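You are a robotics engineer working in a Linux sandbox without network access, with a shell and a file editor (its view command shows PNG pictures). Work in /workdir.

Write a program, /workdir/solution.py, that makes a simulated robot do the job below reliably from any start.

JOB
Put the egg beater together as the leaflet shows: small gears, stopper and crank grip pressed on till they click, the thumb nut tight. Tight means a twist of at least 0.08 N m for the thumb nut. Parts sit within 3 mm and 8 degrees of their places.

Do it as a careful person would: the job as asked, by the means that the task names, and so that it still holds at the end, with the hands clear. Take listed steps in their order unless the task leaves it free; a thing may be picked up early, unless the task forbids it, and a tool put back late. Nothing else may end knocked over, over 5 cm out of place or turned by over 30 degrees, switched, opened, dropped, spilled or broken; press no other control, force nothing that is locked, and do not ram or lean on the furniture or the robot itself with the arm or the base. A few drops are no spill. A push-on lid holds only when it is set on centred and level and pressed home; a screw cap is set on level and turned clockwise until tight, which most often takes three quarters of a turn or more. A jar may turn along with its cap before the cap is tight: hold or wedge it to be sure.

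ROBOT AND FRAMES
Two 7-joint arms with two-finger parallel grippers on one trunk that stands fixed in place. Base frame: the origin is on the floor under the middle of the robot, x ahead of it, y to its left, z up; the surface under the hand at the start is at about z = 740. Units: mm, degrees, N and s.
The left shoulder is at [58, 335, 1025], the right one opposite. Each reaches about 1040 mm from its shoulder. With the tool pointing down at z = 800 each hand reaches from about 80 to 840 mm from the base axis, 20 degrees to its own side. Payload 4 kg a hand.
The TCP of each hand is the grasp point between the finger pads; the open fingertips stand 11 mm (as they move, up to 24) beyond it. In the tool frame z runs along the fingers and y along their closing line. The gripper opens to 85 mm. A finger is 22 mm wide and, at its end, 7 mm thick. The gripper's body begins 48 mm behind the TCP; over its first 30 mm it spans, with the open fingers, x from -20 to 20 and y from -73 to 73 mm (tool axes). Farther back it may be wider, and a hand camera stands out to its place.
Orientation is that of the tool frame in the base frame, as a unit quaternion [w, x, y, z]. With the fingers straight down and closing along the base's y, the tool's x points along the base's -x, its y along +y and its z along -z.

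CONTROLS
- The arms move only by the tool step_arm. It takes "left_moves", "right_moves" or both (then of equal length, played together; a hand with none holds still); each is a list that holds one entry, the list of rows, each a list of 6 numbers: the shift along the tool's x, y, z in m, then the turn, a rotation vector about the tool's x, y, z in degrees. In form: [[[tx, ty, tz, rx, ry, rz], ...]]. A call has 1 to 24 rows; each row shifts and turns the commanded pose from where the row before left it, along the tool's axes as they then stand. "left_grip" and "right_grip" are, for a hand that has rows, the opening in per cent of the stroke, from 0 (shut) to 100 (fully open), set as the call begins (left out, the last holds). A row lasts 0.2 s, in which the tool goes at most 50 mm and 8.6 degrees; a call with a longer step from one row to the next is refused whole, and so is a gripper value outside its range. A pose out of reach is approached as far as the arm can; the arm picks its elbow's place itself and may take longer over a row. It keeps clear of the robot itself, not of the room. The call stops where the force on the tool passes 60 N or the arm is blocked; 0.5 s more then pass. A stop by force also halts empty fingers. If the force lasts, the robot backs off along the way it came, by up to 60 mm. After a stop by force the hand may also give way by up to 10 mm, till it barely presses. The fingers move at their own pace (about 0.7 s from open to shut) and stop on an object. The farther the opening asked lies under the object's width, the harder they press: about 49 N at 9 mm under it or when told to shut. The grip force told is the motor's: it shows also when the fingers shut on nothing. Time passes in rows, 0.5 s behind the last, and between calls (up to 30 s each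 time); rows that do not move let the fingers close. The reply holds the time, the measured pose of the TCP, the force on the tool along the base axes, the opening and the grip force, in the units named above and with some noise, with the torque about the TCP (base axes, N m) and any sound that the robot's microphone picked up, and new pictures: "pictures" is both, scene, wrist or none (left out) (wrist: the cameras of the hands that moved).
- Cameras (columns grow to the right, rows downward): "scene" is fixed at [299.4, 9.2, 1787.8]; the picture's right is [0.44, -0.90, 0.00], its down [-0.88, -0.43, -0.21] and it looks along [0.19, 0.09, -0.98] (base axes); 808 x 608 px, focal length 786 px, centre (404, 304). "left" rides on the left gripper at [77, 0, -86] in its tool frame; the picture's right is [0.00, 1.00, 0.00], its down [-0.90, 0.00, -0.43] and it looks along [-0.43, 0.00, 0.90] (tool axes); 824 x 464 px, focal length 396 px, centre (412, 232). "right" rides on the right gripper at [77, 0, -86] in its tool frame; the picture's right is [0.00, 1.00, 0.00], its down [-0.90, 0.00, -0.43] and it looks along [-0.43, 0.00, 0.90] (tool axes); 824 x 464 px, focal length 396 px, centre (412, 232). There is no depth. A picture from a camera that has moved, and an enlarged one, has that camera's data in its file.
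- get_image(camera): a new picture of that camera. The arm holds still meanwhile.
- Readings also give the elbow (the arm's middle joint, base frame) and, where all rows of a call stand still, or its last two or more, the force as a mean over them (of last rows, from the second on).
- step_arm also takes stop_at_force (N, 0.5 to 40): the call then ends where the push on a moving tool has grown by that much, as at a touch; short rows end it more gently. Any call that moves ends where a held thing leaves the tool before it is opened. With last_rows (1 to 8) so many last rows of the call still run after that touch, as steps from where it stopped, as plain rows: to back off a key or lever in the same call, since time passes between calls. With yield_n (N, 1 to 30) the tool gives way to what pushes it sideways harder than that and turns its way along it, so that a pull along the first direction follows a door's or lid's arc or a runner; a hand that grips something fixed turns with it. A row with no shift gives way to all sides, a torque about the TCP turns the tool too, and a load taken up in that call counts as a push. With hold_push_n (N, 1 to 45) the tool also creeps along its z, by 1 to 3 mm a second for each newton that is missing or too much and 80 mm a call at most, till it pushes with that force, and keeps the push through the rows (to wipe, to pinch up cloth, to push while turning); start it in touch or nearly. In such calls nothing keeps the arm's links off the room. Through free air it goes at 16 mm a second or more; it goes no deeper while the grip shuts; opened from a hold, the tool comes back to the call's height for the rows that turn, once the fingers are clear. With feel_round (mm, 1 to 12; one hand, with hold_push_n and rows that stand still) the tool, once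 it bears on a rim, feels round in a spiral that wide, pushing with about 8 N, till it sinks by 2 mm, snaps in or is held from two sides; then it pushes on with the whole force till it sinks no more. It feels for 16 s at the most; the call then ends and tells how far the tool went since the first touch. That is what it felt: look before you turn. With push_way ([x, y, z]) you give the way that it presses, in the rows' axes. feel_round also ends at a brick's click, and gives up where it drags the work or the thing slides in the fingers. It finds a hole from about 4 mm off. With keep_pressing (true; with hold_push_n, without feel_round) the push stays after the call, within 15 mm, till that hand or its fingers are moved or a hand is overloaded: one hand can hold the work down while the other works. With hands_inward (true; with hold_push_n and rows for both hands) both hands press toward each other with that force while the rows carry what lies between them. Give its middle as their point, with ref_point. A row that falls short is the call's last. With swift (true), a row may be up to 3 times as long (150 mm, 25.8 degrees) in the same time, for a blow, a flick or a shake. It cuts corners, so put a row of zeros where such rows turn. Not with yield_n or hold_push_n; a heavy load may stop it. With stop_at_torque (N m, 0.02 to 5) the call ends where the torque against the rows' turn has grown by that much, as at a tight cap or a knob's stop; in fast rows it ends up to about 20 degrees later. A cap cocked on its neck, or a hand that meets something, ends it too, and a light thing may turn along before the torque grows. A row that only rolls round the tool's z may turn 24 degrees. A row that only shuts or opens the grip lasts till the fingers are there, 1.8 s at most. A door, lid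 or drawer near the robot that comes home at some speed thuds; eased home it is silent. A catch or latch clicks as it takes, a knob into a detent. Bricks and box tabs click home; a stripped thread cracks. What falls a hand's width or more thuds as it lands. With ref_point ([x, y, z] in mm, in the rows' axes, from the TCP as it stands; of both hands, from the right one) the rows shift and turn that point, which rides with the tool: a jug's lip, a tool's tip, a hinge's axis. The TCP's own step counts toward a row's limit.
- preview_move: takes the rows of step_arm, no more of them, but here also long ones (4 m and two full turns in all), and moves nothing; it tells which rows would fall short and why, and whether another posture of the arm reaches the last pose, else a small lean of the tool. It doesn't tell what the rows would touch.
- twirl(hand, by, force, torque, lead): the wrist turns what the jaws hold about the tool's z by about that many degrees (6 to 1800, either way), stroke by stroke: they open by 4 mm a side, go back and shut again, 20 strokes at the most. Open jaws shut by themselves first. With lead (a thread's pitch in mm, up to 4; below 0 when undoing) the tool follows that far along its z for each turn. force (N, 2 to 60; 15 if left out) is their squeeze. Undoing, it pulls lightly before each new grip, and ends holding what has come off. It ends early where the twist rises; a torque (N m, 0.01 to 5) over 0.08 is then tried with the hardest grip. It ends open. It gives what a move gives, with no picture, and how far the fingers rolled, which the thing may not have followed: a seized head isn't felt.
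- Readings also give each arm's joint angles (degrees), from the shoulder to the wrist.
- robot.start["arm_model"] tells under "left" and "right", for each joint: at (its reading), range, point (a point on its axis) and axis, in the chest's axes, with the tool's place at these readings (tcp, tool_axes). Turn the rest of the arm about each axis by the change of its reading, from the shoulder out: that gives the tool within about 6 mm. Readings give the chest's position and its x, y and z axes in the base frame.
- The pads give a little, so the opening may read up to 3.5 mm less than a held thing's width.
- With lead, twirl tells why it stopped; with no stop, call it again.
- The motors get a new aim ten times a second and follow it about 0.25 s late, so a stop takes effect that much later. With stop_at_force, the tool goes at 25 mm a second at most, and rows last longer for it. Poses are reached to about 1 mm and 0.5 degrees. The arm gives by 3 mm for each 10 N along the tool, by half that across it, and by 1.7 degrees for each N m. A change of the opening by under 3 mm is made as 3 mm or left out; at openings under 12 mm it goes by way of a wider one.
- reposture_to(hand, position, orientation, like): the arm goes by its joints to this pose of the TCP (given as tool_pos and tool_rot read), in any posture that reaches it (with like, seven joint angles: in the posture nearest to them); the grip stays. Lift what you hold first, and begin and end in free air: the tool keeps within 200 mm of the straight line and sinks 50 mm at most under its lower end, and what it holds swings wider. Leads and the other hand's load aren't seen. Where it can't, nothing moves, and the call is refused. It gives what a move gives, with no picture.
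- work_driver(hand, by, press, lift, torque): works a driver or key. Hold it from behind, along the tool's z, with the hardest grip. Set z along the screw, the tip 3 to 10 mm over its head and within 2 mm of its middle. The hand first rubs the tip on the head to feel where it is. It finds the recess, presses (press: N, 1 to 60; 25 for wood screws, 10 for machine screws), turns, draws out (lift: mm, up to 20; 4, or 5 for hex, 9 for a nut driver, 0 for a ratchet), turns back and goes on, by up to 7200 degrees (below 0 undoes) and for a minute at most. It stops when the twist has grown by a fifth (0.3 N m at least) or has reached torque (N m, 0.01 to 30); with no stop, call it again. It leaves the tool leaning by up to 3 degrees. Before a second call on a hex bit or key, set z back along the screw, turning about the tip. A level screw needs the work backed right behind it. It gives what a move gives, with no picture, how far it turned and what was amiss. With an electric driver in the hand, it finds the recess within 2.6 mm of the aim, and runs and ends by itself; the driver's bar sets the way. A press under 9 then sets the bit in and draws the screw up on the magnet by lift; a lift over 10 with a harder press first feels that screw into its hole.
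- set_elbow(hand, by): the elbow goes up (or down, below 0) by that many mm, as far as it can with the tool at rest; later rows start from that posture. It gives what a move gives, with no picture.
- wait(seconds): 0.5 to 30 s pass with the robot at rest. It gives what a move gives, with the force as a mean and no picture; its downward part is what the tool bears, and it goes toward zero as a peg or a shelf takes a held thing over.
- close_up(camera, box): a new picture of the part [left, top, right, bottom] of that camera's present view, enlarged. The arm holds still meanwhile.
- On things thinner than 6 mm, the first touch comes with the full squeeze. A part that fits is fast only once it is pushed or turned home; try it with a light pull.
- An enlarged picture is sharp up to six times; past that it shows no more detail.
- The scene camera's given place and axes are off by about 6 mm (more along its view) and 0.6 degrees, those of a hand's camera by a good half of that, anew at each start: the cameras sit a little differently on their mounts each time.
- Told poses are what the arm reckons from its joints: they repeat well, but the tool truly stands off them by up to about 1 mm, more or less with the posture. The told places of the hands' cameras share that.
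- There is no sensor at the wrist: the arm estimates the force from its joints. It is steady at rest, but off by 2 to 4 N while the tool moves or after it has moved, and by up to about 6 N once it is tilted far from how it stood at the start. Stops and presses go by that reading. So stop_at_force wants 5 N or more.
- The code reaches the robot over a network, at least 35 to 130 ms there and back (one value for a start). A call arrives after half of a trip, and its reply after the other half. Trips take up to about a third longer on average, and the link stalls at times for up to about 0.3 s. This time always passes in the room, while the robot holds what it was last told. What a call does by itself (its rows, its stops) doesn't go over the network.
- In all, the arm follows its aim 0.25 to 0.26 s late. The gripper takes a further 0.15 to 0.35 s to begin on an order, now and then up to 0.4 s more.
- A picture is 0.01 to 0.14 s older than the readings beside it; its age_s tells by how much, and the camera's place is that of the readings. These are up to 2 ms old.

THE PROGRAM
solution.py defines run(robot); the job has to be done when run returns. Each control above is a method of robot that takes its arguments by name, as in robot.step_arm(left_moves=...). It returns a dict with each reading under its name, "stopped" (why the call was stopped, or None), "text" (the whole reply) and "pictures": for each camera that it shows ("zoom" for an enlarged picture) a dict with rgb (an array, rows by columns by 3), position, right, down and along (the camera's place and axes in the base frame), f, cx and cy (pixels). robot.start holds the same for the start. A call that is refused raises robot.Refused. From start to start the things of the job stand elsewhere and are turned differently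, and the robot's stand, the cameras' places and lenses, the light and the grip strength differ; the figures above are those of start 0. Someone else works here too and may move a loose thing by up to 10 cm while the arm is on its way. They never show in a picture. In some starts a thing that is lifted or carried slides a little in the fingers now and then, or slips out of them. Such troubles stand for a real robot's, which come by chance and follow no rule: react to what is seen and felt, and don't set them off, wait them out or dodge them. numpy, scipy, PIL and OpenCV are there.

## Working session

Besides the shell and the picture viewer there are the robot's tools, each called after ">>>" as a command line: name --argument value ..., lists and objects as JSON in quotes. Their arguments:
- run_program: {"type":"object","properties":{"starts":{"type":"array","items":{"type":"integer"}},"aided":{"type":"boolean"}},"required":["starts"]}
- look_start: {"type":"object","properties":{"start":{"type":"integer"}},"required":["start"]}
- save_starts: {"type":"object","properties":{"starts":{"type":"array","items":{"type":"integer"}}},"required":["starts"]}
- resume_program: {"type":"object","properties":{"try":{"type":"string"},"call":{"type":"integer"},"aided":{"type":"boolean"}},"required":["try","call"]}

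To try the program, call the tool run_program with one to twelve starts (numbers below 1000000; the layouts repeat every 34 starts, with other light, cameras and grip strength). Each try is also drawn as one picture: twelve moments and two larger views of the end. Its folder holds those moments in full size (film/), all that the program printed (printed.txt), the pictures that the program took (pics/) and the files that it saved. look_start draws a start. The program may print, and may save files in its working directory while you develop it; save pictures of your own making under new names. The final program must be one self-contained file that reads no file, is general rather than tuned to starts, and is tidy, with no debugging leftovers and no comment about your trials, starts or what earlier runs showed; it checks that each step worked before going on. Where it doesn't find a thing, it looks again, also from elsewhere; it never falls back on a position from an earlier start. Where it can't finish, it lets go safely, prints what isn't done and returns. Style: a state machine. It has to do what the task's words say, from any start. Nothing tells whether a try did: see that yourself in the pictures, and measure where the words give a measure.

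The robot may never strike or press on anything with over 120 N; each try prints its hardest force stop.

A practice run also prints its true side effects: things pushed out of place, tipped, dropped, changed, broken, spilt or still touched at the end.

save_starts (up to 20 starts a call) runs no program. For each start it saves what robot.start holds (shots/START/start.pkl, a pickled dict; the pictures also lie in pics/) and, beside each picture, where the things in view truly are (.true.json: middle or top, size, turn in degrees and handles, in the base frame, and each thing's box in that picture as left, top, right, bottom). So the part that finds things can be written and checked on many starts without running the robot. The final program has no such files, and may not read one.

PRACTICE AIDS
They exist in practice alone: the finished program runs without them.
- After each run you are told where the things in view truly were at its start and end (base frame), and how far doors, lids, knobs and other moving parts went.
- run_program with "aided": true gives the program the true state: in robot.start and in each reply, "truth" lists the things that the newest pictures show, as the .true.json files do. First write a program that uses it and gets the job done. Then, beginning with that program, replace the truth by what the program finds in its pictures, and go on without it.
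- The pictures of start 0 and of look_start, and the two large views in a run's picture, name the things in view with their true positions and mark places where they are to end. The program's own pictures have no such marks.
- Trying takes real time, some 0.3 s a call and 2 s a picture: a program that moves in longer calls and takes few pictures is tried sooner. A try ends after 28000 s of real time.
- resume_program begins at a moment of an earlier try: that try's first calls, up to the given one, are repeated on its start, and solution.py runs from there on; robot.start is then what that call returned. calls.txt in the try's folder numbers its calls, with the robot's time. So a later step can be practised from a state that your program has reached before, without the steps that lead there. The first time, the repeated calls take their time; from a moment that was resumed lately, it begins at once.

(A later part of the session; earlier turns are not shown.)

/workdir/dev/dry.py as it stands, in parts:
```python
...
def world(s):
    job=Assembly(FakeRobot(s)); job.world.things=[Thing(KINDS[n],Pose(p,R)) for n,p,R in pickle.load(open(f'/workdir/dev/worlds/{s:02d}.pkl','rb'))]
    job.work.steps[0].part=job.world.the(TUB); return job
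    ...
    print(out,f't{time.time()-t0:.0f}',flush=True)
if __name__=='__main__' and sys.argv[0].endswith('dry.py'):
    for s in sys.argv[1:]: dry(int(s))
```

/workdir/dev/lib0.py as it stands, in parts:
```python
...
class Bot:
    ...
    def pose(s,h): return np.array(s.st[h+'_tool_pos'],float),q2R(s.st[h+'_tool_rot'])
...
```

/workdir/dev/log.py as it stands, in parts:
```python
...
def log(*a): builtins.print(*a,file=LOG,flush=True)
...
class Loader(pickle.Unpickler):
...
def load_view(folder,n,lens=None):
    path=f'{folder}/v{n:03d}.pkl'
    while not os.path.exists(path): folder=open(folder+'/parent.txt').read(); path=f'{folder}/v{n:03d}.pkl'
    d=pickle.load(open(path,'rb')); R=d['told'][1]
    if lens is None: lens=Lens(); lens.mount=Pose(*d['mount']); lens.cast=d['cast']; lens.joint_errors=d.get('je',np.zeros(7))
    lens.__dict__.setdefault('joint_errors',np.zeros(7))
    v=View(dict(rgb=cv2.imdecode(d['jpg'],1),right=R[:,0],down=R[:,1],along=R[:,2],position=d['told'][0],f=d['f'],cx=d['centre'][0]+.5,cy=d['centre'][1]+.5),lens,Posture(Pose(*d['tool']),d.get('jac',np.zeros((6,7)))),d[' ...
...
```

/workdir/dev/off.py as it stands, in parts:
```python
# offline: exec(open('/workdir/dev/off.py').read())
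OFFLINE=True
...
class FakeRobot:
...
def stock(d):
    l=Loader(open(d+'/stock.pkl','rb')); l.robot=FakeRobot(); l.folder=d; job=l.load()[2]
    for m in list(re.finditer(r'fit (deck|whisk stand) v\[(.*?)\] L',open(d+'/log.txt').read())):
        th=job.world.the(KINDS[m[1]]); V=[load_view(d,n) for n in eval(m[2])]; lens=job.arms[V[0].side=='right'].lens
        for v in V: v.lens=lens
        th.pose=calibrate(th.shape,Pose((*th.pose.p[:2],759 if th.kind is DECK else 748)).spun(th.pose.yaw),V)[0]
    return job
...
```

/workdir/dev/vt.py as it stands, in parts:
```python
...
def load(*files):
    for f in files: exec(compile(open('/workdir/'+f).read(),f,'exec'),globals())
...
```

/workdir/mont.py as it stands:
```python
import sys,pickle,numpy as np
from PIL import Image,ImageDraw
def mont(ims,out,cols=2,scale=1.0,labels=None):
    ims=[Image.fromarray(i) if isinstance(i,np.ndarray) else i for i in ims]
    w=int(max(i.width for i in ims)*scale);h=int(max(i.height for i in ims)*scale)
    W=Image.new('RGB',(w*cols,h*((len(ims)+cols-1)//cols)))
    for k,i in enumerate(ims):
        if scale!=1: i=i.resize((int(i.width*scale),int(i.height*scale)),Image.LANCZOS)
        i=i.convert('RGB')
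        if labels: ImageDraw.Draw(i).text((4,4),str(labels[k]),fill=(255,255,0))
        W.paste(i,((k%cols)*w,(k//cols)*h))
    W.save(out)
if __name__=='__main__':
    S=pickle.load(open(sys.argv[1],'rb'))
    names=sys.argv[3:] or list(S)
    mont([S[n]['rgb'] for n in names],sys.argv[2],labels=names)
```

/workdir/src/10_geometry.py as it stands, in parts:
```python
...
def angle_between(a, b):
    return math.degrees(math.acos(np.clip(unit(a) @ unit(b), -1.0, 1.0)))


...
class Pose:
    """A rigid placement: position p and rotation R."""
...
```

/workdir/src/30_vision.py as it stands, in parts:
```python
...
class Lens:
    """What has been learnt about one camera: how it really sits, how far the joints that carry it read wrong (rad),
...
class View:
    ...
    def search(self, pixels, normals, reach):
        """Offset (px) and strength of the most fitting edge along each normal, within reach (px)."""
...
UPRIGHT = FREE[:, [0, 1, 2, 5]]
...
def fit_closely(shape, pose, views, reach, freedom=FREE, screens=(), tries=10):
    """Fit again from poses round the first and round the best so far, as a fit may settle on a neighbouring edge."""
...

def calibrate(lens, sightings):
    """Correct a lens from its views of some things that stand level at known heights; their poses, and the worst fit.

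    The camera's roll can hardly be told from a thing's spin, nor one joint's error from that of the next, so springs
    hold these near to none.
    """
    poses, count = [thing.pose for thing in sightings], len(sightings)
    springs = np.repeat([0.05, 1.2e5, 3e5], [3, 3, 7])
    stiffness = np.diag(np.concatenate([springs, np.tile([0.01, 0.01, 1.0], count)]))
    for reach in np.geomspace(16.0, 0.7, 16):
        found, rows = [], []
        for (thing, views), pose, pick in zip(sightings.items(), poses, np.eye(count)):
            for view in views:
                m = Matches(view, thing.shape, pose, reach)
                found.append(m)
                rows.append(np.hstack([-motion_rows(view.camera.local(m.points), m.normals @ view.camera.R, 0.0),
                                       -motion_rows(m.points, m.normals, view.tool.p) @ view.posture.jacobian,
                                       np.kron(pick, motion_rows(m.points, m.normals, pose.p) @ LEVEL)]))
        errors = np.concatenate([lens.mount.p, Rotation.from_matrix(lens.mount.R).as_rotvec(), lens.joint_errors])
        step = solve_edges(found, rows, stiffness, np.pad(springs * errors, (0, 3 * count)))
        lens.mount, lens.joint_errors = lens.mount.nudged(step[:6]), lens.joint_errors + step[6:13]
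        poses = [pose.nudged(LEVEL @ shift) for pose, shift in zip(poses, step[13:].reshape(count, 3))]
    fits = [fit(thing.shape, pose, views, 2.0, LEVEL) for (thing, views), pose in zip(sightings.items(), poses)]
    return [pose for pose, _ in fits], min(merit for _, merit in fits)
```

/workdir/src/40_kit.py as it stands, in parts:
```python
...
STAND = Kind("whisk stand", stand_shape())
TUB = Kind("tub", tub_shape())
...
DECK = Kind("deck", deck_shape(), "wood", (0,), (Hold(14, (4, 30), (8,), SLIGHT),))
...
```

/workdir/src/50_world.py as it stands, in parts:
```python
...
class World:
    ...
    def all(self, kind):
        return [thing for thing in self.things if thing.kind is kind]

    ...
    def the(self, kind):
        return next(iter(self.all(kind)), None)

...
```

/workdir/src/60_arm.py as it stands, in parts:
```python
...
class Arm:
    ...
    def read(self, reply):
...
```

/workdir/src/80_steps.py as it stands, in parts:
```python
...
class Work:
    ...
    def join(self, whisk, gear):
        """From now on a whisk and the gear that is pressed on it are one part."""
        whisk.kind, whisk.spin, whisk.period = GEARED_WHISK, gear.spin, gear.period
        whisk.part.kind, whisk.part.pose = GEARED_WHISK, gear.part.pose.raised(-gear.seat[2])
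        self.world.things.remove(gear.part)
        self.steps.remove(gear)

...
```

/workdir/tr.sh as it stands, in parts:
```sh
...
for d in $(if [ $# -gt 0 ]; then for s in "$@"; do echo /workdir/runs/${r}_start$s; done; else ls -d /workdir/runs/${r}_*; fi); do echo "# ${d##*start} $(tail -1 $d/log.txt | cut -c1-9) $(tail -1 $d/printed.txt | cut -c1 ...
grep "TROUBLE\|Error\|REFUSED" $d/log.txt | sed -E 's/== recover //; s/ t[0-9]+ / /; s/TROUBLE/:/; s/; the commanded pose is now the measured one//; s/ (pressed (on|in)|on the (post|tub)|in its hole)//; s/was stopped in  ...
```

>>> run_program --starts '[400,113,388,390,79,45,102,118,130,262]' --aided true

```text
start 400: the program ran to its end; ended at 226 s after 157 calls; force stops 0; side effects: none; picture: runs/057_start400/film.png
truly, at the start (base frame, mm): beater tub middle [589.0, -135.0, 788.0], turned -87.0 degrees; gear deck middle [641.0, 139.0, 774.0], turned 21.0 degrees; whisk head middle [666.0, -261.0, 767.0], turned 103.0 degrees; whisk head middle [484.0, -322.0, 767.0], turned 53.0 degrees; crank wheel middle [408.0, 115.0, 764.0], turned -146.0 degrees; steel collar middle [548.0, -21.0, 751.0], turned -107.0 degrees; small gear middle [646.0, -17.0, 754.0], turned 176.0 degrees; small gear middle [712.0, -168.0, 754.0], turned 9.0 degrees; thumb nut middle [469.0, -80.0, 756.0], turned -70.0 degrees; crank grip middle [666.0, -170.0, 758.0], turned 139.0 degrees; filler stopper middle [378.0, -327.0, 749.0], turned 162.0 degrees; egg beater board middle [559.0, -137.0, 744.0], turned -87.0 degrees; whisk stand middle [671.0, -366.0, 782.0], turned -87.0 degrees; egg beater leaflet middle [892.0, -6.0, 873.0], turned -85.0 degrees
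truly, at the end (base frame, mm): beater tub middle [589.0, -135.0, 788.0], turned -87.0 degrees; gear deck middle [641.0, 139.0, 774.0], turned 21.0 degrees; whisk head middle [666.0, -261.0, 767.0], turned 103.0 degrees; whisk head middle [484.0, -322.0, 767.0], turned 53.0 degrees; crank wheel middle [408.0, 115.0, 764.0], turned -146.0 degrees; steel collar middle [548.0, -21.0, 751.0], turned -107.0 degrees; small gear middle [646.0, -17.0, 754.0], turned 176.0 degrees; small gear middle [712.0, -168.0, 754.0], turned 9.0 degrees; thumb nut middle [469.0, -80.0, 756.0], turned -70.0 degrees; crank grip middle [666.0, -170.0, 758.0], turned 139.0 degrees; filler stopper middle [378.0, -327.0, 749.0], turned 162.0 degrees; egg beater board middle [559.0, -137.0, 744.0], turned -87.0 degrees; whisk stand middle [671.0, -366.0, 782.0], turned -87.0 degrees; egg beater leaflet middle [892.0, -6.0, 873.0], turned -85.0 degrees; red napkin middle [606.0, -622.0, 756.0], its own corners [[567.0, -650.0, 741.0], [511.0, -584.0, 741.0], [587.0, -526.0, 750.0], [716.0, -712.0, 741.0]], 27% lying open; egg bread half middle [430.0, -815.0, 748.0], turned -86.0 degrees

start 113: the program ran to its end; ended at 214 s after 154 calls; force stops 0; side effects: none; picture: runs/057_start113/film.png
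truly, at the start (base frame, mm): beater tub middle [746.0, -98.0, 788.0], turned -89.0 degrees; gear deck middle [699.0, 89.0, 774.0], turned 94.0 degrees; whisk head middle [505.0, -246.0, 767.0], turned 114.0 degrees; whisk head middle [578.0, -87.0, 767.0], turned -122.0 degrees; crank wheel middle [526.0, 204.0, 764.0], turned -31.0 degrees; steel collar middle [641.0, -145.0, 751.0], turned 79.0 degrees; small gear middle [744.0, -453.0, 754.0], turned -25.0 degrees; small gear middle [785.0, -338.0, 752.0], turned -169.0 degrees; thumb nut middle [564.0, -344.0, 756.0], turned 21.0 degrees; crank grip middle [551.0, -288.0, 758.0], turned -81.0 degrees; filler stopper middle [416.0, 34.0, 749.0], turned -21.0 degrees; whisk stand middle [709.0, -324.0, 782.0], turned -89.0 degrees; red napkin middle [656.0, -622.0, 756.0], its own corners [[617.0, -650.0, 741.0], [561.0, -584.0, 741.0], [637.0, -526.0, 750.0], [766.0, -711.0, 741.0]], 27% lying open; egg beater board middle [605.0, -91.0, 744.0], turned -89.0 degrees
truly, at the end (base frame, mm): beater tub middle [746.0, -98.0, 788.0], turned -89.0 degrees; gear deck middle [699.0, 89.0, 774.0], turned 94.0 degrees; whisk head middle [505.0, -246.0, 767.0], turned 114.0 degrees; whisk head middle [578.0, -87.0, 767.0], turned -122.0 degrees; steel collar middle [641.0, -145.0, 751.0], turned 79.0 degrees; small gear middle [744.0, -453.0, 754.0], turned -25.0 degrees; small gear middle [785.0, -338.0, 752.0], turned -169.0 degrees; thumb nut middle [564.0, -344.0, 756.0], turned 21.0 degrees; crank grip middle [551.0, -288.0, 758.0], turned -81.0 degrees; filler stopper middle [416.0, 34.0, 749.0], turned -21.0 degrees; egg beater board middle [605.0, -91.0, 744.0], turned -89.0 degrees; egg beater leaflet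 middle [943.0, -96.0, 873.0], turned -97.0 degrees; whisk stand middle [709.0, -324.0, 782.0], turned -89.0 degrees; red napkin middle [656.0, -622.0, 756.0], its own corners [[617.0, -650.0, 741.0], [561.0, -584.0, 741.0], [637.0, -526.0, 750.0], [766.0, -711.0, 741.0]], 27% lying open; egg bread half middle [480.0, -815.0, 748.0], turned -86.0 degrees

start 388: the program ran to its end; ended at 215 s after 159 calls; force stops 0; side effects: none; picture: runs/057_start388/film.png
truly, at the start (base frame, mm): beater tub middle [576.0, -186.0, 788.0], turned -88.0 degrees; gear deck middle [639.0, 88.0, 774.0], turned -71.0 degrees; whisk head middle [723.0, -294.0, 763.0], turned 46.0 degrees; whisk head middle [765.0, -450.0, 759.0], turned 42.0 degrees; crank wheel middle [437.0, 51.0, 764.0], turned 90.0 degrees; steel collar middle [435.0, -379.0, 751.0], turned 64.0 degrees; small gear middle [514.0, -19.0, 754.0], turned -168.0 degrees; small gear middle [469.0, -154.0, 754.0], turned -126.0 degrees; thumb nut middle [523.0, -315.0, 756.0], turned 95.0 degrees; crank grip middle [397.0, -205.0, 758.0], turned 115.0 degrees; filler stopper middle [440.0, -450.0, 757.0], turned 94.0 degrees; whisk stand middle [653.0, -419.0, 782.0], turned -88.0 degrees; red napkin middle [606.0, -672.0, 756.0], its own corners [[567.0, -700.0, 741.0], [511.0, -635.0, 741.0], [587.0, -576.0, 750.0], [716.0, -762.0, 741.0]], 27% lying open; egg beater board middle [546.0, -187.0, 744.0], turned -88.0 degrees
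truly, at the end (base frame, mm): beater tub middle [576.0, -186.0, 788.0], turned -88.0 degrees; gear deck middle [639.0, 88.0, 774.0], turned -71.0 degrees; whisk head middle [723.0, -294.0, 763.0], turned 46.0 degrees; whisk head middle [765.0, -450.0, 759.0], turned 42.0 degrees; crank wheel middle [437.0, 51.0, 764.0], turned 90.0 degrees; steel collar middle [435.0, -379.0, 751.0], turned 64.0 degrees; small gear middle [514.0, -19.0, 754.0], turned -168.0 degrees; small gear middle [469.0, -154.0, 754.0], turned -126.0 degrees; thumb nut middle [523.0, -315.0, 756.0], turned 95.0 degrees; crank grip middle [397.0, -205.0, 758.0], turned 115.0 degrees; filler stopper middle [440.0, -450.0, 757.0], turned 94.0 degrees; egg beater board middle [546.0, -187.0, 744.0], turned -88.0 degrees; whisk stand middle [653.0, -419.0, 782.0], turned -88.0 degrees; egg beater leaflet middle [874.0, -50.0, 873.0], turned -87.0 degrees; red napkin middle [606.0, -672.0, 756.0], its own corners [[567.0, -700.0, 741.0], [511.0, -635.0, 741.0], [587.0, -576.0, 750.0], [716.0, -762.0, 741.0]], 27% lying open

start 390: the program ran to its end; ended at 222 s after 156 calls; force stops 0; side effects: none; picture: runs/057_start390/film.png
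truly, at the start (base frame, mm): beater tub middle [645.0, -129.0, 788.0], turned -89.0 degrees; gear deck middle [729.0, 165.0, 774.0], turned -91.0 degrees; whisk head middle [742.0, -194.0, 767.0], turned -127.0 degrees; whisk head middle [829.0, -327.0, 776.0], turned 72.0 degrees; crank wheel middle [468.0, 97.0, 764.0], turned 33.0 degrees; steel collar middle [605.0, 120.0, 751.0], turned -105.0 degrees; small gear middle [604.0, 21.0, 754.0], turned -163.0 degrees; small gear middle [636.0, -450.0, 754.0], turned -124.0 degrees; thumb nut middle [559.0, -400.0, 756.0], turned 52.0 degrees; crank grip middle [540.0, -62.0, 758.0], turned -33.0 degrees; filler stopper middle [522.0, -225.0, 757.0], turned -49.0 degrees; whisk stand middle [719.0, -363.0, 782.0], turned -89.0 degrees; egg beater board middle [615.0, -130.0, 744.0], turned -89.0 degrees
truly, at the end (base frame, mm): beater tub middle [645.0, -129.0, 788.0], turned -89.0 degrees; gear deck middle [729.0, 165.0, 774.0], turned -91.0 degrees; whisk head middle [742.0, -194.0, 767.0], turned -127.0 degrees; whisk head middle [829.0, -327.0, 776.0], turned 72.0 degrees; crank wheel middle [468.0, 97.0, 764.0], turned 33.0 degrees; small gear middle [604.0, 21.0, 754.0], turned -163.0 degrees; small gear middle [636.0, -450.0, 754.0], turned -124.0 degrees; thumb nut middle [559.0, -400.0, 756.0], turned 52.0 degrees; crank grip middle [540.0, -62.0, 758.0], turned -33.0 degrees; filler stopper middle [522.0, -225.0, 757.0], turned -49.0 degrees; egg beater board middle [615.0, -130.0, 744.0], turned -89.0 degrees; whisk stand middle [719.0, -363.0, 782.0], turned -89.0 degrees; egg beater leaflet middle [952.0, -99.0, 873.0], turned -94.0 degrees; red napkin middle [656.0, -672.0, 756.0], its own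 corners [[617.0, -700.0, 741.0], [561.0, -634.0, 741.0], [637.0, -576.0, 750.0], [766.0, -761.0, 741.0]], 27% lying open

start 79: the program ran to its end; ended at 218 s after 153 calls; force stops 0; side effects: none; picture: runs/057_start79/film.png
truly, at the start (base frame, mm): beater tub middle [746.0, -98.0, 788.0], turned -89.0 degrees; gear deck middle [699.0, 89.0, 774.0], turned 94.0 degrees; whisk head middle [505.0, -246.0, 767.0], turned 114.0 degrees; whisk head middle [578.0, -87.0, 767.0], turned -122.0 degrees; crank wheel middle [526.0, 204.0, 764.0], turned -31.0 degrees; steel collar middle [641.0, -145.0, 751.0], turned 79.0 degrees; small gear middle [744.0, -453.0, 754.0], turned -25.0 degrees; small gear middle [785.0, -338.0, 752.0], turned -169.0 degrees; thumb nut middle [564.0, -344.0, 756.0], turned 21.0 degrees; crank grip middle [551.0, -288.0, 758.0], turned -81.0 degrees; filler stopper middle [416.0, 34.0, 749.0], turned -21.0 degrees; whisk stand middle [709.0, -324.0, 782.0], turned -89.0 degrees; egg beater board middle [605.0, -91.0, 744.0], turned -89.0 degrees
truly, at the end (base frame, mm): beater tub middle [746.0, -98.0, 788.0], turned -89.0 degrees; gear deck middle [699.0, 89.0, 774.0], turned 94.0 degrees; whisk head middle [505.0, -246.0, 767.0], turned 114.0 degrees; whisk head middle [578.0, -87.0, 767.0], turned -122.0 degrees; crank wheel middle [526.0, 204.0, 764.0], turned -31.0 degrees; steel collar middle [641.0, -145.0, 751.0], turned 79.0 degrees; small gear middle [744.0, -453.0, 754.0], turned -25.0 degrees; small gear middle [785.0, -338.0, 752.0], turned -169.0 degrees; thumb nut middle [564.0, -344.0, 756.0], turned 21.0 degrees; crank grip middle [551.0, -288.0, 758.0], turned -81.0 degrees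; filler stopper middle [416.0, 34.0, 749.0], turned -21.0 degrees; egg beater board middle [605.0, -91.0, 744.0], turned -89.0 degrees; egg beater leaflet middle [943.0, -96.0, 873.0], turned -97.0 degrees; whisk stand middle [709.0, -324.0, 782.0], turned -89.0 degrees; red napkin middle [656.0, -622.0, 756.0], its own corners [[617.0, -650.0, 741.0], [561.0, -584.0, 741.0], [637.0, -526.0, 750.0], [766.0, -711.0, 741.0]], 27% lying open; egg bread half middle [480.0, -815.0, 748.0], turned -86.0 degrees

start 45: the program ran to its end; ended at 234 s after 156 calls; force stops 0; side effects: none; picture: runs/057_start45/film.png
truly, at the start (base frame, mm): beater tub middle [746.0, -99.0, 788.0], turned -89.0 degrees; gear deck middle [699.0, 89.0, 774.0], turned 94.0 degrees; whisk head middle [505.0, -246.0, 767.0], turned 114.0 degrees; whisk head middle [578.0, -88.0, 767.0], turned -122.0 degrees; crank wheel middle [527.0, 204.0, 764.0], turned -31.0 degrees; steel collar middle [641.0, -145.0, 751.0], turned 79.0 degrees; small gear middle [744.0, -454.0, 754.0], turned -25.0 degrees; small gear middle [785.0, -339.0, 752.0], turned -169.0 degrees; thumb nut middle [564.0, -345.0, 756.0], turned 21.0 degrees; crank grip middle [551.0, -288.0, 758.0], turned -81.0 degrees; filler stopper middle [416.0, 34.0, 749.0], turned -21.0 degrees; egg beater board middle [605.0, -91.0, 744.0], turned -89.0 degrees
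truly, at the end (base frame, mm): beater tub middle [746.0, -99.0, 788.0], turned -89.0 degrees; gear deck middle [699.0, 89.0, 774.0], turned 94.0 degrees; whisk head middle [505.0, -246.0, 767.0], turned 114.0 degrees; whisk head middle [578.0, -88.0, 767.0], turned -122.0 degrees; steel collar middle [641.0, -145.0, 751.0], turned 79.0 degrees; small gear middle [744.0, -454.0, 754.0], turned -25.0 degrees; small gear middle [785.0, -339.0, 752.0], turned -169.0 degrees; thumb nut middle [564.0, -345.0, 756.0], turned 21.0 degrees; crank grip middle [551.0, -288.0, 758.0], turned -81.0 degrees; filler stopper middle [416.0, 34.0, 749.0], turned -21.0 degrees; egg beater board middle [605.0, -91.0, 744.0], turned -89.0 degrees; egg beater leaflet middle [943.0, -97.0, 873.0], turned -97.0 degrees; whisk stand middle [709.0, -324.0, 782.0], turned -89.0 degrees; red napkin middle [656.0, -622.0, 756.0], its own corners [[617.0, -650.0, 741.0], [561.0, -585.0, 741.0], [637.0, -526.0, 750.0], [766.0, -712.0, 741.0]], 27% lying open; egg bread half middle [480.0, -815.0, 748.0], turned -86.0 degrees

start 102: the program ran to its end; ended at 233 s after 158 calls; force stops 0; side effects: none; picture: runs/057_start102/film.png
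truly, at the start (base frame, mm): beater tub middle [529.0, -38.0, 788.0], turned -92.0 degrees; gear deck middle [594.0, 241.0, 774.0], turned -143.0 degrees; whisk head middle [624.0, 5.0, 767.0], turned -88.0 degrees; whisk head middle [449.0, -182.0, 767.0], turned 39.0 degrees; crank wheel middle [379.0, 58.0, 764.0], turned 28.0 degrees; steel collar middle [420.0, -25.0, 751.0], turned 99.0 degrees; small gear middle [658.0, -154.0, 754.0], turned -179.0 degrees; small gear middle [343.0, -57.0, 754.0], turned 85.0 degrees; thumb nut middle [361.0, 266.0, 756.0], turned 154.0 degrees; crank grip middle [323.0, 171.0, 754.0], turned 139.0 degrees; filler stopper middle [338.0, -221.0, 757.0], turned -103.0 degrees; whisk stand middle [592.0, -275.0, 782.0], turned -92.0 degrees; egg beater board middle [499.0, -37.0, 744.0], turned -92.0 degrees; red napkin middle [556.0, -572.0, 756.0], its own corners [[517.0, -600.0, 741.0], [461.0, -535.0, 741.0], [537.0, -476.0, 750.0], [666.0, -662.0, 741.0]], 27% lying open
truly, at the end (base frame, mm): beater tub middle [529.0, -38.0, 788.0], turned -92.0 degrees; gear deck middle [510.0, 200.0, 774.0], turned -142.0 degrees; whisk head middle [624.0, 5.0, 767.0], turned -88.0 degrees; whisk head middle [449.0, -182.0, 767.0], turned 39.0 degrees; crank wheel middle [379.0, 58.0, 764.0], turned 28.0 degrees; steel collar middle [420.0, -25.0, 751.0], turned 99.0 degrees; small gear middle [658.0, -154.0, 754.0], turned -179.0 degrees; small gear middle [343.0, -57.0, 754.0], turned 85.0 degrees; thumb nut middle [361.0, 266.0, 756.0], turned 154.0 degrees; crank grip middle [323.0, 171.0, 754.0], turned 139.0 degrees; filler stopper middle [338.0, -221.0, 757.0], turned -103.0 degrees; egg beater board middle [499.0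, -37.0, 744.0], turned -92.0 degrees; whisk stand middle [592.0, -275.0, 782.0], turned -92.0 degrees; egg beater leaflet middle [852.0, -27.0, 873.0], turned -91.0 degrees; red napkin middle [556.0, -572.0, 756.0], its own corners [[517.0, -600.0, 741.0], [461.0, -535.0, 741.0], [537.0, -476.0, 750.0], [666.0, -662.0, 741.0]], 27% lying open; egg bread half middle [380.0, -765.0, 748.0], turned -86.0 degrees

start 118: the program ran to its end; ended at 219 s after 155 calls; force stops 0; side effects: none; picture: runs/057_start118/film.png
truly, at the start (base frame, mm): beater tub middle [645.0, -129.0, 788.0], turned -89.0 degrees; gear deck middle [729.0, 165.0, 774.0], turned -91.0 degrees; whisk head middle [742.0, -194.0, 767.0], turned -127.0 degrees; whisk head middle [829.0, -327.0, 776.0], turned 72.0 degrees; crank wheel middle [468.0, 97.0, 764.0], turned 33.0 degrees; steel collar middle [605.0, 120.0, 751.0], turned -105.0 degrees; small gear middle [604.0, 21.0, 754.0], turned -163.0 degrees; small gear middle [636.0, -450.0, 754.0], turned -124.0 degrees; thumb nut middle [559.0, -400.0, 756.0], turned 52.0 degrees; crank grip middle [540.0, -62.0, 758.0], turned -33.0 degrees; filler stopper middle [522.0, -225.0, 757.0], turned -49.0 degrees; whisk stand middle [719.0, -363.0, 782.0], turned -89.0 degrees; red napkin middle [656.0, -672.0, 756.0], its own corners [[617.0, -700.0, 741.0], [561.0, -634.0, 741.0], [637.0, -576.0, 750.0], [766.0, -761.0, 741.0]], 27% lying open; egg beater board middle [615.0, -130.0, 744.0], turned -89.0 degrees
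truly, at the end (base frame, mm): beater tub middle [645.0, -129.0, 788.0], turned -89.0 degrees; gear deck middle [729.0, 165.0, 774.0], turned -91.0 degrees; whisk head middle [742.0, -194.0, 767.0], turned -127.0 degrees; whisk head middle [829.0, -327.0, 776.0], turned 72.0 degrees; crank wheel middle [468.0, 97.0, 764.0], turned 33.0 degrees; steel collar middle [605.0, 120.0, 751.0], turned -105.0 degrees; small gear middle [604.0, 21.0, 754.0], turned -163.0 degrees; small gear middle [636.0, -450.0, 754.0], turned -124.0 degrees; thumb nut middle [559.0, -400.0, 756.0], turned 52.0 degrees; crank grip middle [540.0, -62.0, 758.0], turned -33.0 degrees; filler stopper middle [522.0, -225.0, 757.0], turned -49.0 degrees; egg beater board middle [615.0, -130.0, 744.0], turned -89.0 degrees; whisk stand middle [719.0, -363.0, 782.0], turned -89.0 degrees; egg beater leaflet middle [952.0, -99.0, 873.0], turned -94.0 degrees; red napkin middle [656.0, -672.0, 756.0], its own corners [[617.0, -700.0, 741.0], [561.0, -634.0, 741.0], [637.0, -576.0, 750.0], [766.0, -761.0, 741.0]], 27% lying open

start 130: the program ran to its end; ended at 280 s after 179 calls; force stops 0; side effects: none; picture: runs/057_start130/film.png
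truly, at the start (base frame, mm): beater tub middle [692.0, -30.0, 788.0], turned -87.0 degrees; gear deck middle [658.0, 153.0, 774.0], turned -6.0 degrees; whisk head middle [554.0, -244.0, 767.0], turned 148.0 degrees; whisk head middle [496.0, -376.0, 767.0], turned 117.0 degrees; crank wheel middle [417.0, 134.0, 764.0], turned -92.0 degrees; steel collar middle [484.0, -232.0, 751.0], turned -119.0 degrees; small gear middle [404.0, -185.0, 754.0], turned 164.0 degrees; small gear middle [690.0, -479.0, 752.0], turned -123.0 degrees; thumb nut middle [562.0, -64.0, 756.0], turned 120.0 degrees; crank grip middle [609.0, -234.0, 758.0], turned -11.0 degrees; filler stopper middle [744.0, -200.0, 750.0], turned -85.0 degrees; egg beater board middle [560.0, -110.0, 744.0], turned -89.0 degrees; whisk stand middle [666.0, -342.0, 782.0], turned -89.0 degrees
truly, at the end (base frame, mm): beater tub middle [692.0, -30.0, 788.0], turned -87.0 degrees; gear deck middle [658.0, 153.0, 774.0], turned -6.0 degrees; whisk head middle [554.0, -244.0, 767.0], turned 148.0 degrees; whisk head middle [496.0, -376.0, 767.0], turned 117.0 degrees; crank wheel middle [417.0, 134.0, 764.0], turned -92.0 degrees; steel collar middle [484.0, -232.0, 751.0], turned -119.0 degrees; small gear middle [404.0, -185.0, 754.0], turned 164.0 degrees; small gear middle [690.0, -479.0, 752.0], turned -123.0 degrees; thumb nut middle [562.0, -64.0, 756.0], turned 120.0 degrees; crank grip middle [609.0, -234.0, 758.0], turned -11.0 degrees; filler stopper middle [744.0, -200.0, 750.0], turned -85.0 degrees; egg beater board middle [560.0, -110.0, 744.0], turned -89.0 degrees; egg beater leaflet middle [917.0, -96.0, 873.0], turned -94.0 degrees; whisk stand middle [666.0, -342.0, 782.0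], turned -89.0 degrees; red napkin middle [606.0, -622.0, 756.0], its own corners [[567.0, -650.0, 741.0], [511.0, -584.0, 741.0], [587.0, -526.0, 750.0], [716.0, -712.0, 741.0]], 27% lying open; egg bread half middle [430.0, -815.0, 748.0], turned -86.0 degrees

start 262: the program ran to its end; ended at 216 s after 159 calls; force stops 0; side effects: none; picture: runs/057_start262/film.png
truly, at the start (base frame, mm): beater tub middle [543.0, -3.0, 788.0], turned -140.0 degrees; gear deck middle [582.0, 269.0, 774.0], turned 179.0 degrees; whisk head middle [550.0, -310.0, 767.0], turned 70.0 degrees; whisk head middle [474.0, -116.0, 767.0], turned 178.0 degrees; crank wheel middle [388.0, 363.0, 764.0], turned 144.0 degrees; steel collar middle [686.0, -34.0, 750.0], turned -18.0 degrees; small gear middle [626.0, -326.0, 754.0], turned -35.0 degrees; small gear middle [356.0, -51.0, 754.0], turned 131.0 degrees; thumb nut middle [406.0, 227.0, 756.0], turned -17.0 degrees; crank grip middle [346.0, -200.0, 758.0], turned -180.0 degrees; filler stopper middle [363.0, 48.0, 757.0], turned -178.0 degrees; whisk stand middle [609.0, -206.0, 782.0], turned -91.0 degrees; egg beater board middle [514.0, 31.0, 744.0], turned -91.0 degrees
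truly, at the end (base frame, mm): beater tub middle [543.0, -3.0, 788.0], turned -140.0 degrees; gear deck middle [582.0, 269.0, 774.0], turned 179.0 degrees; whisk head middle [550.0, -310.0, 767.0], turned 70.0 degrees; whisk head middle [474.0, -116.0, 767.0], turned 178.0 degrees; crank wheel middle [388.0, 363.0, 764.0], turned 144.0 degrees; steel collar middle [686.0, -34.0, 750.0], turned -18.0 degrees; small gear middle [626.0, -326.0, 754.0], turned -35.0 degrees; small gear middle [356.0, -51.0, 754.0], turned 131.0 degrees; thumb nut middle [406.0, 227.0, 756.0], turned -17.0 degrees; crank grip middle [346.0, -200.0, 758.0], turned -180.0 degrees; filler stopper middle [363.0, 48.0, 757.0], turned -178.0 degrees; egg beater board middle [514.0, 31.0, 744.0], turned -91.0 degrees; whisk stand middle [609.0, -206.0, 782.0], turned -91.0 degrees; egg beater leaflet middle [847.0, 86.0, 873.0], turned -89.0 degrees; egg bread half middle [380.0, -665.0, 748.0], turned -86.0 degrees; red napkin middle [556.0, -472.0, 756.0], its own corners [[517.0, -500.0, 741.0], [461.0, -435.0, 741.0], [537.0, -376.0, 750.0], [666.0, -562.0, 741.0]], 27% lying open
```

```bash
cd /workdir && for s in 400 113 388 390 79 45 102 118 130 262; do echo "-- $s"; grep -h "   calibrate\|TROUBLE\|Error" runs/057_start$s/log.txt | sed -E 's/\[ +/[/g; s/ +/ /g; s/ t0.0@0//g' | cut -c1-210; done
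cat > /tmp/j3.py <<'X'
exec(open('/workdir/dev/off.py').read())
import multiprocessing as mp
src=open('/workdir/src/30_vision.py').read(); src=src[src.index('def calibrate('):]
def variant(js,ms=1.2e5):
    g=dict(globals()); exec(src.replace('1.2e5, 3e5',f'{ms}, {js}'),g); return g['calibrate']
VAR={'none':variant(1e12),'1e6':variant(1e6),'3e5':variant(3e5),'1e5':variant(1e5),'3e4':variant(3e4,4e4)}
def work(d):
    t=open(d+'/log.txt').read()
    m=re.search(r'== calibrate @(\d+)',t)
    l=Loader(open(f'{d}/s{int(m[1]):04d}.pkl','rb')); l.robot=FakeRobot(); l.folder=d; _,nv0,job=l.load()
    ex=[(a,int(b)) for a,b in re.findall(r'EXTRA (\w+) tub (\d+)',t)]; end=int(re.search(r'END (\d+)',t)[1])
    V=[load_view(d,k) for k in range(nv0+1,ex[0][1])]; H=[load_view(d,k) for k in range(ex[0][1],end+1)]
    tr=next(t for v in H[::-1] if v.truth for t in v.truth if 'tub' in t['name']); T=np.array(tr['centre'],float); T[2]=748
    out={}
    for side in('right','left'):
        for name,cal in VAR.items():
            lens=Lens(); W=[v for v in V if v.side==side]
            for v in W+H: v.lens=lens
            S={}
            for tg in job.world.all(DECK)+job.world.all(STAND):
                vs_=[v for v in W if angle_between(tg.middle-v.told.p,v.told.axis)<6]
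                known=lens.mount,lens.joint_errors
                if len(vs_)>4:
                    p,m=cal(lens,{**S,tg:vs_})
                    if m>.7: S[tg]=vs_
                    else: lens.mount,lens.joint_errors=known
            tub=job.world.the(TUB); E=[]
            for v in H:
                if v.side==side:
                    p,m=fit_closely(TUB.shape,Pose(T,tub.pose.R),[v],5.0,UPRIGHT); E.append(p.p-T)
            out[side,name]=(np.array(E),len(S))
    return d,out
if __name__=='__main__':
    tot={}
    with mp.Pool(2) as P:
        for d,o in P.imap(work,sorted(glob.glob('/workdir/runs/057_*'))):
            for side in('right','left'):
                print(d[-8:],side[0],' | '.join(f"{n} {o[side,n][1]} xy {np.sqrt((o[side,n][0][:,:2]**2).sum(1).mean()):.1f} z {np.sqrt((o[side,n][0][:,2]**2).mean()):.1f}" for n in VAR))
                for n in VAR: tot.setdefault(n,[]).append(o[side,n][0])
    for n in VAR: E=np.vstack(tot[n]); print(n,'rms',np.sqrt((E**2).mean(0)),'mean',E.mean(0),'max',np.abs(E).max(0))
X
time python3 /tmp/j3.py
```

```text
-- 400
 calibrate ['[641.81 140.07 759. ] y21.4'] 0.91 mount [-1.43 -2.06 0.28] [-0.15 -0.18 0.21] dq [-0. 0.26 -0.47 -0. 0.21 0.21 -0.11]
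 calibrate ['[640.78 140.09 759. ] y21.3', '[672.41 -365.05 748. ] y93.7'] 0.90 mount [-1.1 -1.35 -0.45] [-0.02 -0.26 0.27] dq [-0. 0.3 -0.55 -0.01 0.21 0.29 -0.15]
 calibrate ['[641.64 138.55 759. ] y20.9'] 0.91 mount [-0.4 -4.17 2.76] [-0.17 0.08 0.05] dq [0. 0.14 -0.09 -0.08 0.01 0.02 0. ]
 calibrate ['[641.93 138.94 759. ] y20.9', '[672.06 -366.24 748. ] y93.3'] 0.91 mount [-0.49 -4.25 3.15] [-0.15 0.09 0.04] dq [0. 0.07 -0.06 -0.02 0.02 -0.02 0. ]
-- 113
 calibrate ['[697.75 87.6 759. ] y93.8'] 0.90 mount [-0.93 -0.53 0.73] [0.07 0.18 -0.01] dq [-0. 0.04 0.14 0.15 -0.19 -0.01 0.04]
 calibrate ['[698.74 89.22 759. ] y93.9', '[709.32 -323.73 748. ] y91.1'] 0.90 mount [-1.21 -1.17 1.86] [0.06 0.25 -0.04] dq [-0. -0.03 0.11 0.11 -0.26 -0.09 0.06]
 calibrate ['[700.02 89.29 759. ] y93.8'] 0.91 mount [0.14 -1.3 2.21] [0.2 0.08 -0.14] dq [0. 0.22 -0.01 -0.06 0.07 -0.1 -0.06]
 calibrate ['[700.25 89.43 759. ] y94.0', '[710.18 -323.81 748. ] y91.2'] 0.91 mount [0.08 -1.62 2.64] [0.18 0.1 -0.22] dq [-0. 0.14 0. 0.03 0.07 -0.15 -0.1 ]
-- 388
 calibrate ['[640.26 86.8 759. ] y-71.4'] 0.90 mount [-1.11 1.54 -3.29] [-0.03 0.13 -0.02] dq [0. 0.02 -0.01 0.01 0.01 0.01 0.03]
 calibrate ['[639.95 86.57 759. ] y-71.5', '[653.03 -420.09 748. ] y91.8'] 0.90 mount [-0.96 1.96 -3.95] [0.01 0.1 0. ] dq [0. 0.06 -0.01 0.01 0.01 0.03 0.02]
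 calibrate ['[639.51 87.1 759. ] y-71.5'] 0.88 mount [0.28 -0.49 -4.4 ] [0.12 -0.18 -0.05] dq [-0. 0.01 0.02 -0.01 -0.04 -0.1 0.01]
 calibrate ['[639.74 86.67 759. ] y-71.5', '[652.91 -420.09 748. ] y91.7'] 0.88 mount [0.3 -0.21 -4.6 ] [0.18 -0.18 -0.06] dq [-0. 0.02 0. -0.03 -0.06 -0.13 0.01]
-- 390
 calibrate ['[730.53 165.34 759. ] y-91.3'] 0.88 mount [-1.23 0.71 2.59] [-0.06 -0.2 0.06] dq [0. 0.05 -0.07 -0.08 0.08 -0.03 -0.06]
 calibrate ['[729.89 165.38 759. ] y-91.4', '[720.08 -362.9 748. ] y91.0'] 0.88 mount [-1.2 0.98 1.95] [-0.04 -0.21 0.15] dq [0. 0.09 -0.1 -0.11 0.04 0.02 -0.09]
 calibrate ['[729.27 165.49 759. ] y-91.7'] 0.93 mount [0.23 -3.07 2.95] [-0.03 -0.25 -0.04] dq [-0. 0.13 -0.01 -0.02 0.01 -0.05 0.03]
 calibrate ['[729.64 165.56 759. ] y-91.8', '[719.6 -362.94 748. ] y90.6'] 0.93 mount [0.4 -3.07 3.2 ] [-0.01 -0.29 0.01] dq [-0. 0.1 0.01 -0.01 0.02 -0.08 0.05]
-- 79
 calibrate ['[699.21 89.29 759. ] y93.7'] 0.84 mount [-1.18 0.13 -6.83] [-0.22 -0.16 -0.01] dq [0. -0.03 -0.01 0.02 0.01 0.04 -0.02]
 calibrate ['[699.72 89.3 759. ] y93.6', '[709.5 -323.79 748. ] y90.9'] 0.85 mount [-1.26 0.14 -7.1 ] [-0.21 -0.14 -0.01] dq [0. -0.04 0.02 -0. 0. 0.01 -0.02]
 calibrate ['[699.15 89.88 759. ] y94.0'] 0.92 mount [0.3 -1.08 1.84] [-0.07 -0.03 -0. ] dq [-0. 0.14 -0.03 -0.02 -0.01 -0.01 0.01]
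 calibrate ['[699.24 89.82 759. ] y93.9', '[709.66 -322.87 748. ] y91.1'] 0.92 mount [0.26 -0.81 1.76] [-0. -0.03 0.06] dq [-0. 0.14 -0.04 -0.03 -0.01 -0.01 0.03]
-- 45
 calibrate ['[699.71 88.43 759. ] y93.8'] 0.91 mount [3.72 2.85 3.78] [0.08 0.18 -0.01] dq [-0. -0.03 0.12 0. -0.08 -0.07 0.04]
 calibrate ['[699.9 88.33 759. ] y93.9', '[709.01 -324.58 748. ] y91.1'] 0.91 mount [3.86 2.47 4.14] [0.06 0.16 -0.07] dq [-0. -0.07 0.08 -0. -0.02 -0.03 0.05]
 calibrate ['[698.85 89.53 759. ] y94.1'] 0.91 mount [0.64 2.04 5.89] [-0.26 0.09 0.04] dq [-0. 0.11 -0.01 -0.01 -0.05 -0.04 0. ]
 calibrate ['[699.19 89.76 759. ] y94.0', '[709.24 -323.4 748. ] y91.2'] 0.90 mount [0.58 1.68 6.43] [-0.29 0.08 0.11] dq [0. 0.03 0.01 0.04 -0.04 -0.07 0.03]
-- 102
 calibrate ['[593.39 239.87 759. ] y-142.9'] 0.74 mount [5.1 -3.41 3.84] [0.17 0.17 -0.02] dq [-0. -0.05 -0. 0.02 0.02 -0.03 0.03]
 calibrate ['[592.96 239.78 759. ] y-143.0', '[590.53 -276.68 748. ] y88.1'] 0.74 mount [4.81 -3.5 2.89] [0.14 0.21 0.03] dq [-0. -0. 0. -0.01 -0.02 -0. 0.03]
 calibrate ['[591.51 244.91 759. ] y-145.2'] 0.08 mount [-2.01 -1.99 -10.53] [-0. -0.02 -0. ] dq [-0. -0.06 -0.01 -0.04 0. -0.02 0. ]
 calibrate ['[591.53 -275.73 748. ] y87.7'] 0.95 mount [1.8 1.3 -0.15] [-0.18 -0.2 -0.07] dq [0. 0.21 0.03 -0.02 -0.04 -0.05 0.01]
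-- 118
 calibrate ['[730.25 164.39 759. ] y-91.2'] 0.87 mount [0.79 1.5 -2.48] [-0.11 -0.13 0.07] dq [0. -0.07 -0.01 0. -0.06 -0.03 -0.05]
 calibrate ['[729.7 164.07 759. ] y-91.3', '[719.49 -364.04 748. ] y91.1'] 0.87 mount [0.99 1.87 -3.09] [-0.05 -0.18 0.11] dq [0. -0.05 -0.03 0. -0.04 0.03 -0.07]
 calibrate ['[729.91 165.41 759. ] y-91.4'] 0.91 mount [3.65 -2.94 -3.7 ] [-0.17 0.1 0.07] dq [-0. 0.08 0.06 -0.16 -0.01 0.02 0.01]
 calibrate ['[730.02 165.49 759. ] y-91.4', '[720.29 -362.8 748. ] y91.0'] 0.91 mount [3.13 -3.3 -3.52] [-0.23 0.19 0.09] dq [-0. 0.04 0.06 -0.11 -0.01 -0.02 -0. ]
-- 130
 calibrate ['[657.16 151.6 759. ] y-6.3'] 0.91 mount [-1.03 1.21 10.43] [0.08 0.04 -0.03] dq [0. -0.1 0.07 0.04 -0.03 0. 0.02]
 calibrate ['[656.66 151.85 759. ] y-6.3', '[664.13 -342.92 748. ] y91.4'] 0.91 mount [-1.02 1.3 10.16] [0.1 0.02 -0.01] dq [0. -0.09 0.01 0.03 -0.02 0.04 0.01]
 calibrate ['[657.94 151.49 759. ] y-6.4'] 0.90 mount [1.42 -5.72 0.46] [0.11 -0.27 -0.01] dq [-0. 0.12 -0.03 -0.01 0.05 -0.06 0.04]
 calibrate ['[658.18 151.54 759. ] y-6.4', '[665.82 -343.55 748. ] y91.4'] 0.89 mount [1.49 -5.69 0.6 ] [0.13 -0.28 -0.03] dq [-0. 0.08 -0.02 0.01 0.05 -0.08 0.04]
-- 262
 calibrate ['[581.54 268. 759. ] y179.2'] 0.81 mount [-0.71 2.7 6.41] [-0.06 0.03 0.1 ] dq [0. -0.07 0.03 -0.07 -0.02 0.08 -0.03]
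 calibrate ['[580.94 267.71 759. ] y179.1', '[609.14 -206.81 748. ] y89.1'] 0.81 mount [-0.59 3.14 5.3 ] [-0.01 0.01 0.13] dq [0. -0.01 0.02 -0.08 -0.05 0.1 -0.04]
 calibrate ['[581.79 267.41 759. ] y178.7'] 0.90 mount [-0.36 -0.7 -2.65] [-0.27 0.16 0.12] dq [0. 0.07 -0.02 -0.04 -0. -0.01 0.02]
 calibrate ['[582.07 267.06 759. ] y178.7', '[608.92 -207.95 748. ] y88.7'] 0.90 mount [-0.02 -0.49 -2.78] [-0.25 0.1 0.08] dq [0. 0.12 -0.05 -0.11 0.01 -0. 0.01]
start102 r none 2 xy 1.6 z 0.2 | 1e6 2 xy 1.5 z 0.2 | 3e5 2 xy 1.4 z 0.3 | 1e5 2 xy 1.4 z 0.2 | 3e4 2 xy 1.4 z 0.2
start102 l none 1 xy 1.1 z 0.5 | 1e6 1 xy 0.8 z 1.2 | 3e5 1 xy 0.8 z 1.4 | 1e5 1 xy 0.8 z 1.4 | 3e4 1 xy 0.8 z 1.4
start113 r none 2 xy 1.6 z 0.8 | 1e6 2 xy 0.8 z 0.9 | 3e5 2 xy 0.8 z 0.9 | 1e5 2 xy 1.0 z 0.8 | 3e4 2 xy 0.9 z 1.0
start113 l none 2 xy 1.8 z 0.8 | 1e6 2 xy 1.5 z 0.8 | 3e5 2 xy 1.6 z 0.9 | 1e5 2 xy 1.6 z 1.0 | 3e4 2 xy 1.7 z 0.9
start118 r none 2 xy 1.8 z 0.6 | 1e6 2 xy 1.4 z 0.5 | 3e5 2 xy 1.3 z 0.5 | 1e5 2 xy 1.3 z 0.5 | 3e4 2 xy 1.3 z 0.5
start118 l none 2 xy 0.4 z 1.0 | 1e6 2 xy 1.2 z 0.7 | 3e5 2 xy 1.2 z 0.7 | 1e5 2 xy 1.2 z 0.7 | 3e4 2 xy 1.3 z 0.7
start130 r none 2 xy 1.8 z 0.9 | 1e6 2 xy 1.8 z 1.0 | 3e5 2 xy 1.8 z 1.0 | 1e5 2 xy 1.8 z 0.9 | 3e4 2 xy 1.8 z 1.0
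start130 l none 2 xy 1.2 z 1.1 | 1e6 2 xy 1.3 z 1.0 | 3e5 2 xy 1.4 z 1.0 | 1e5 2 xy 1.1 z 0.7 | 3e4 2 xy 1.1 z 0.8
start262 r none 2 xy 0.9 z 0.3 | 1e6 2 xy 0.9 z 0.3 | 3e5 2 xy 0.9 z 0.3 | 1e5 2 xy 1.0 z 0.4 | 3e4 2 xy 1.0 z 0.4
start262 l none 2 xy 1.1 z 0.7 | 1e6 2 xy 1.0 z 0.7 | 3e5 2 xy 1.1 z 0.7 | 1e5 2 xy 1.1 z 0.7 | 3e4 2 xy 1.2 z 0.7
start388 r none 2 xy 1.4 z 0.5 | 1e6 2 xy 1.4 z 0.7 | 3e5 2 xy 1.4 z 0.7 | 1e5 2 xy 1.4 z 0.7 | 3e4 2 xy 1.4 z 0.7
start388 l none 2 xy 1.1 z 0.5 | 1e6 2 xy 1.2 z 0.7 | 3e5 2 xy 1.8 z 0.6 | 1e5 2 xy 1.8 z 0.7 | 3e4 2 xy 1.8 z 0.7
start390 r none 2 xy 1.3 z 0.6 | 1e6 2 xy 1.1 z 1.3 | 3e5 2 xy 1.0 z 1.3 | 1e5 2 xy 1.4 z 0.5 | 3e4 2 xy 1.4 z 0.5
start390 l none 2 xy 0.8 z 1.2 | 1e6 2 xy 1.3 z 1.4 | 3e5 2 xy 0.8 z 0.9 | 1e5 2 xy 0.8 z 0.9 | 3e4 2 xy 0.9 z 0.9
start400 r none 2 xy 3.8 z 1.5 | 1e6 2 xy 1.5 z 0.6 | 3e5 2 xy 0.9 z 0.7 | 1e5 2 xy 1.1 z 0.7 | 3e4 2 xy 1.1 z 0.6
start400 l none 2 xy 1.1 z 1.1 | 1e6 2 xy 0.9 z 0.7 | 3e5 2 xy 0.8 z 0.7 | 1e5 2 xy 0.8 z 0.7 | 3e4 2 xy 0.8 z 0.7
_start45 r none 2 xy 0.7 z 0.6 | 1e6 2 xy 1.1 z 0.6 | 3e5 2 xy 0.9 z 0.8 | 1e5 2 xy 1.0 z 0.7 | 3e4 2 xy 1.1 z 0.6
_start45 l none 2 xy 1.3 z 1.4 | 1e6 2 xy 1.2 z 1.3 | 3e5 2 xy 1.2 z 1.3 | 1e5 2 xy 1.2 z 1.3 | 3e4 2 xy 1.1 z 1.3
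_start79 r none 2 xy 1.1 z 1.6 | 1e6 2 xy 1.1 z 1.6 | 3e5 2 xy 1.2 z 1.7 | 1e5 2 xy 1.2 z 1.7 | 3e4 2 xy 1.2 z 1.7
_start79 l none 2 xy 1.7 z 1.6 | 1e6 2 xy 1.0 z 1.4 | 3e5 2 xy 1.0 z 1.4 | 1e5 2 xy 1.0 z 1.5 | 3e4 2 xy 1.0 z 1.6
none rms [1.2  0.97 0.96] mean [ 0.33 -0.35  0.61] max [4.62 2.47 3.17]
1e6 rms [0.89 0.84 0.96] mean [ 0.24 -0.26  0.67] max [2.18 2.08 3.2 ]
3e5 rms [0.84 0.87 0.97] mean [ 0.2  -0.24  0.68] max [2.18 2.72 3.29]
1e5 rms [0.87 0.87 0.91] mean [ 0.24 -0.2   0.63] max [2.13 2.77 3.3 ]
3e4 rms [0.89 0.88 0.92] mean [ 0.25 -0.19  0.62] max [2.18 2.8  3.36]
real	2m55.347s
user	5m43.159s
sys	0m1.008s
```

```bash
cd /workdir; ls runs/054_start388/pics | tail -12; grep -n "whisk" runs/054_start388/printed.txt | head -20; python3 dev/pm.py 2>&1 | tail -3; head -30 dev/pm.py
```

```text
978_right.json
978_right.png
981_zoom.json
981_zoom.png
986_zoom.json
986_zoom.png
991_left.json
991_left.png
994_left.json
994_left.png
997_left.json
997_left.png
2:Setback at 'first whisk in its hole': the whisk has slipped out of the fingers.
3:Setback at 'first whisk in its hole': the fingers met something on their way to the whisk.
4:Setback at 'first whisk in its hole': the whisk does not go into its place.
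5:Setback at 'first whisk in its hole': the whisk does not go into its place.
6:Setback at 'first whisk in its hole': the whisk cannot be taken as it lies.
7:Setback at 'second whisk in its hole': no loose whisk is to be seen.
8:Setback at 'second whisk in its hole': the whisk cannot be taken as it lies.
9:Setback at 'second whisk in its hole': no loose whisk is to be seen.
10:Setback at 'second whisk in its hole': no loose whisk is to be seen.
11:Setback at 'second whisk in its hole': no loose whisk is to be seen.
12:Setback at 'second whisk in its hole': the whisk is not where it was.
13:Setback at 'second whisk in its hole': the whisk cannot be taken as it lies.
14:Setback at 'second whisk in its hole': no loose whisk is to be seen.
15:Setback at 'second whisk in its hole': the whisk is not where it was.
16:Not done: second whisk in its hole; first small gear pressed on; second small gear pressed on; stopper pressed in; crank wheel on the post; collar on the post; thumb nut tight; crank grip pressed on. The last trouble: the whisk is not where it was.
    run,a,b=sys.argv[1],int(sys.argv[2]),int(sys.argv[3])
            ~~~~~~~~^^^
IndexError: list index out of range
import json,glob,sys
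sys.path.insert(0,'/workdir')
from mont import mont
from PIL import Image
import numpy as np
run,a,b=sys.argv[1],int(sys.argv[2]),int(sys.argv[3])
cols=int(sys.argv[4]) if len(sys.argv)>4 else 3
sc=float(sys.argv[5]) if len(sys.argv)>5 else 0.55
num=lambda f:int(f.split('/')[-1].split('_')[0])
fs=sorted([f for f in glob.glob(f'/workdir/runs/{run}/pics/*.png') if a<=num(f)<=b], key=num)
for f in fs:
    j=json.load(open(f[:-4]+'.json')); print(f.split('/')[-1], j['position'], j['along'])
mont([np.array(Image.open(f).convert('RGB').resize((824,464))) for f in fs[:12]],'/workdir/v/a.png',cols,sc,[f.split('/')[-1] for f in fs[:12]])
```

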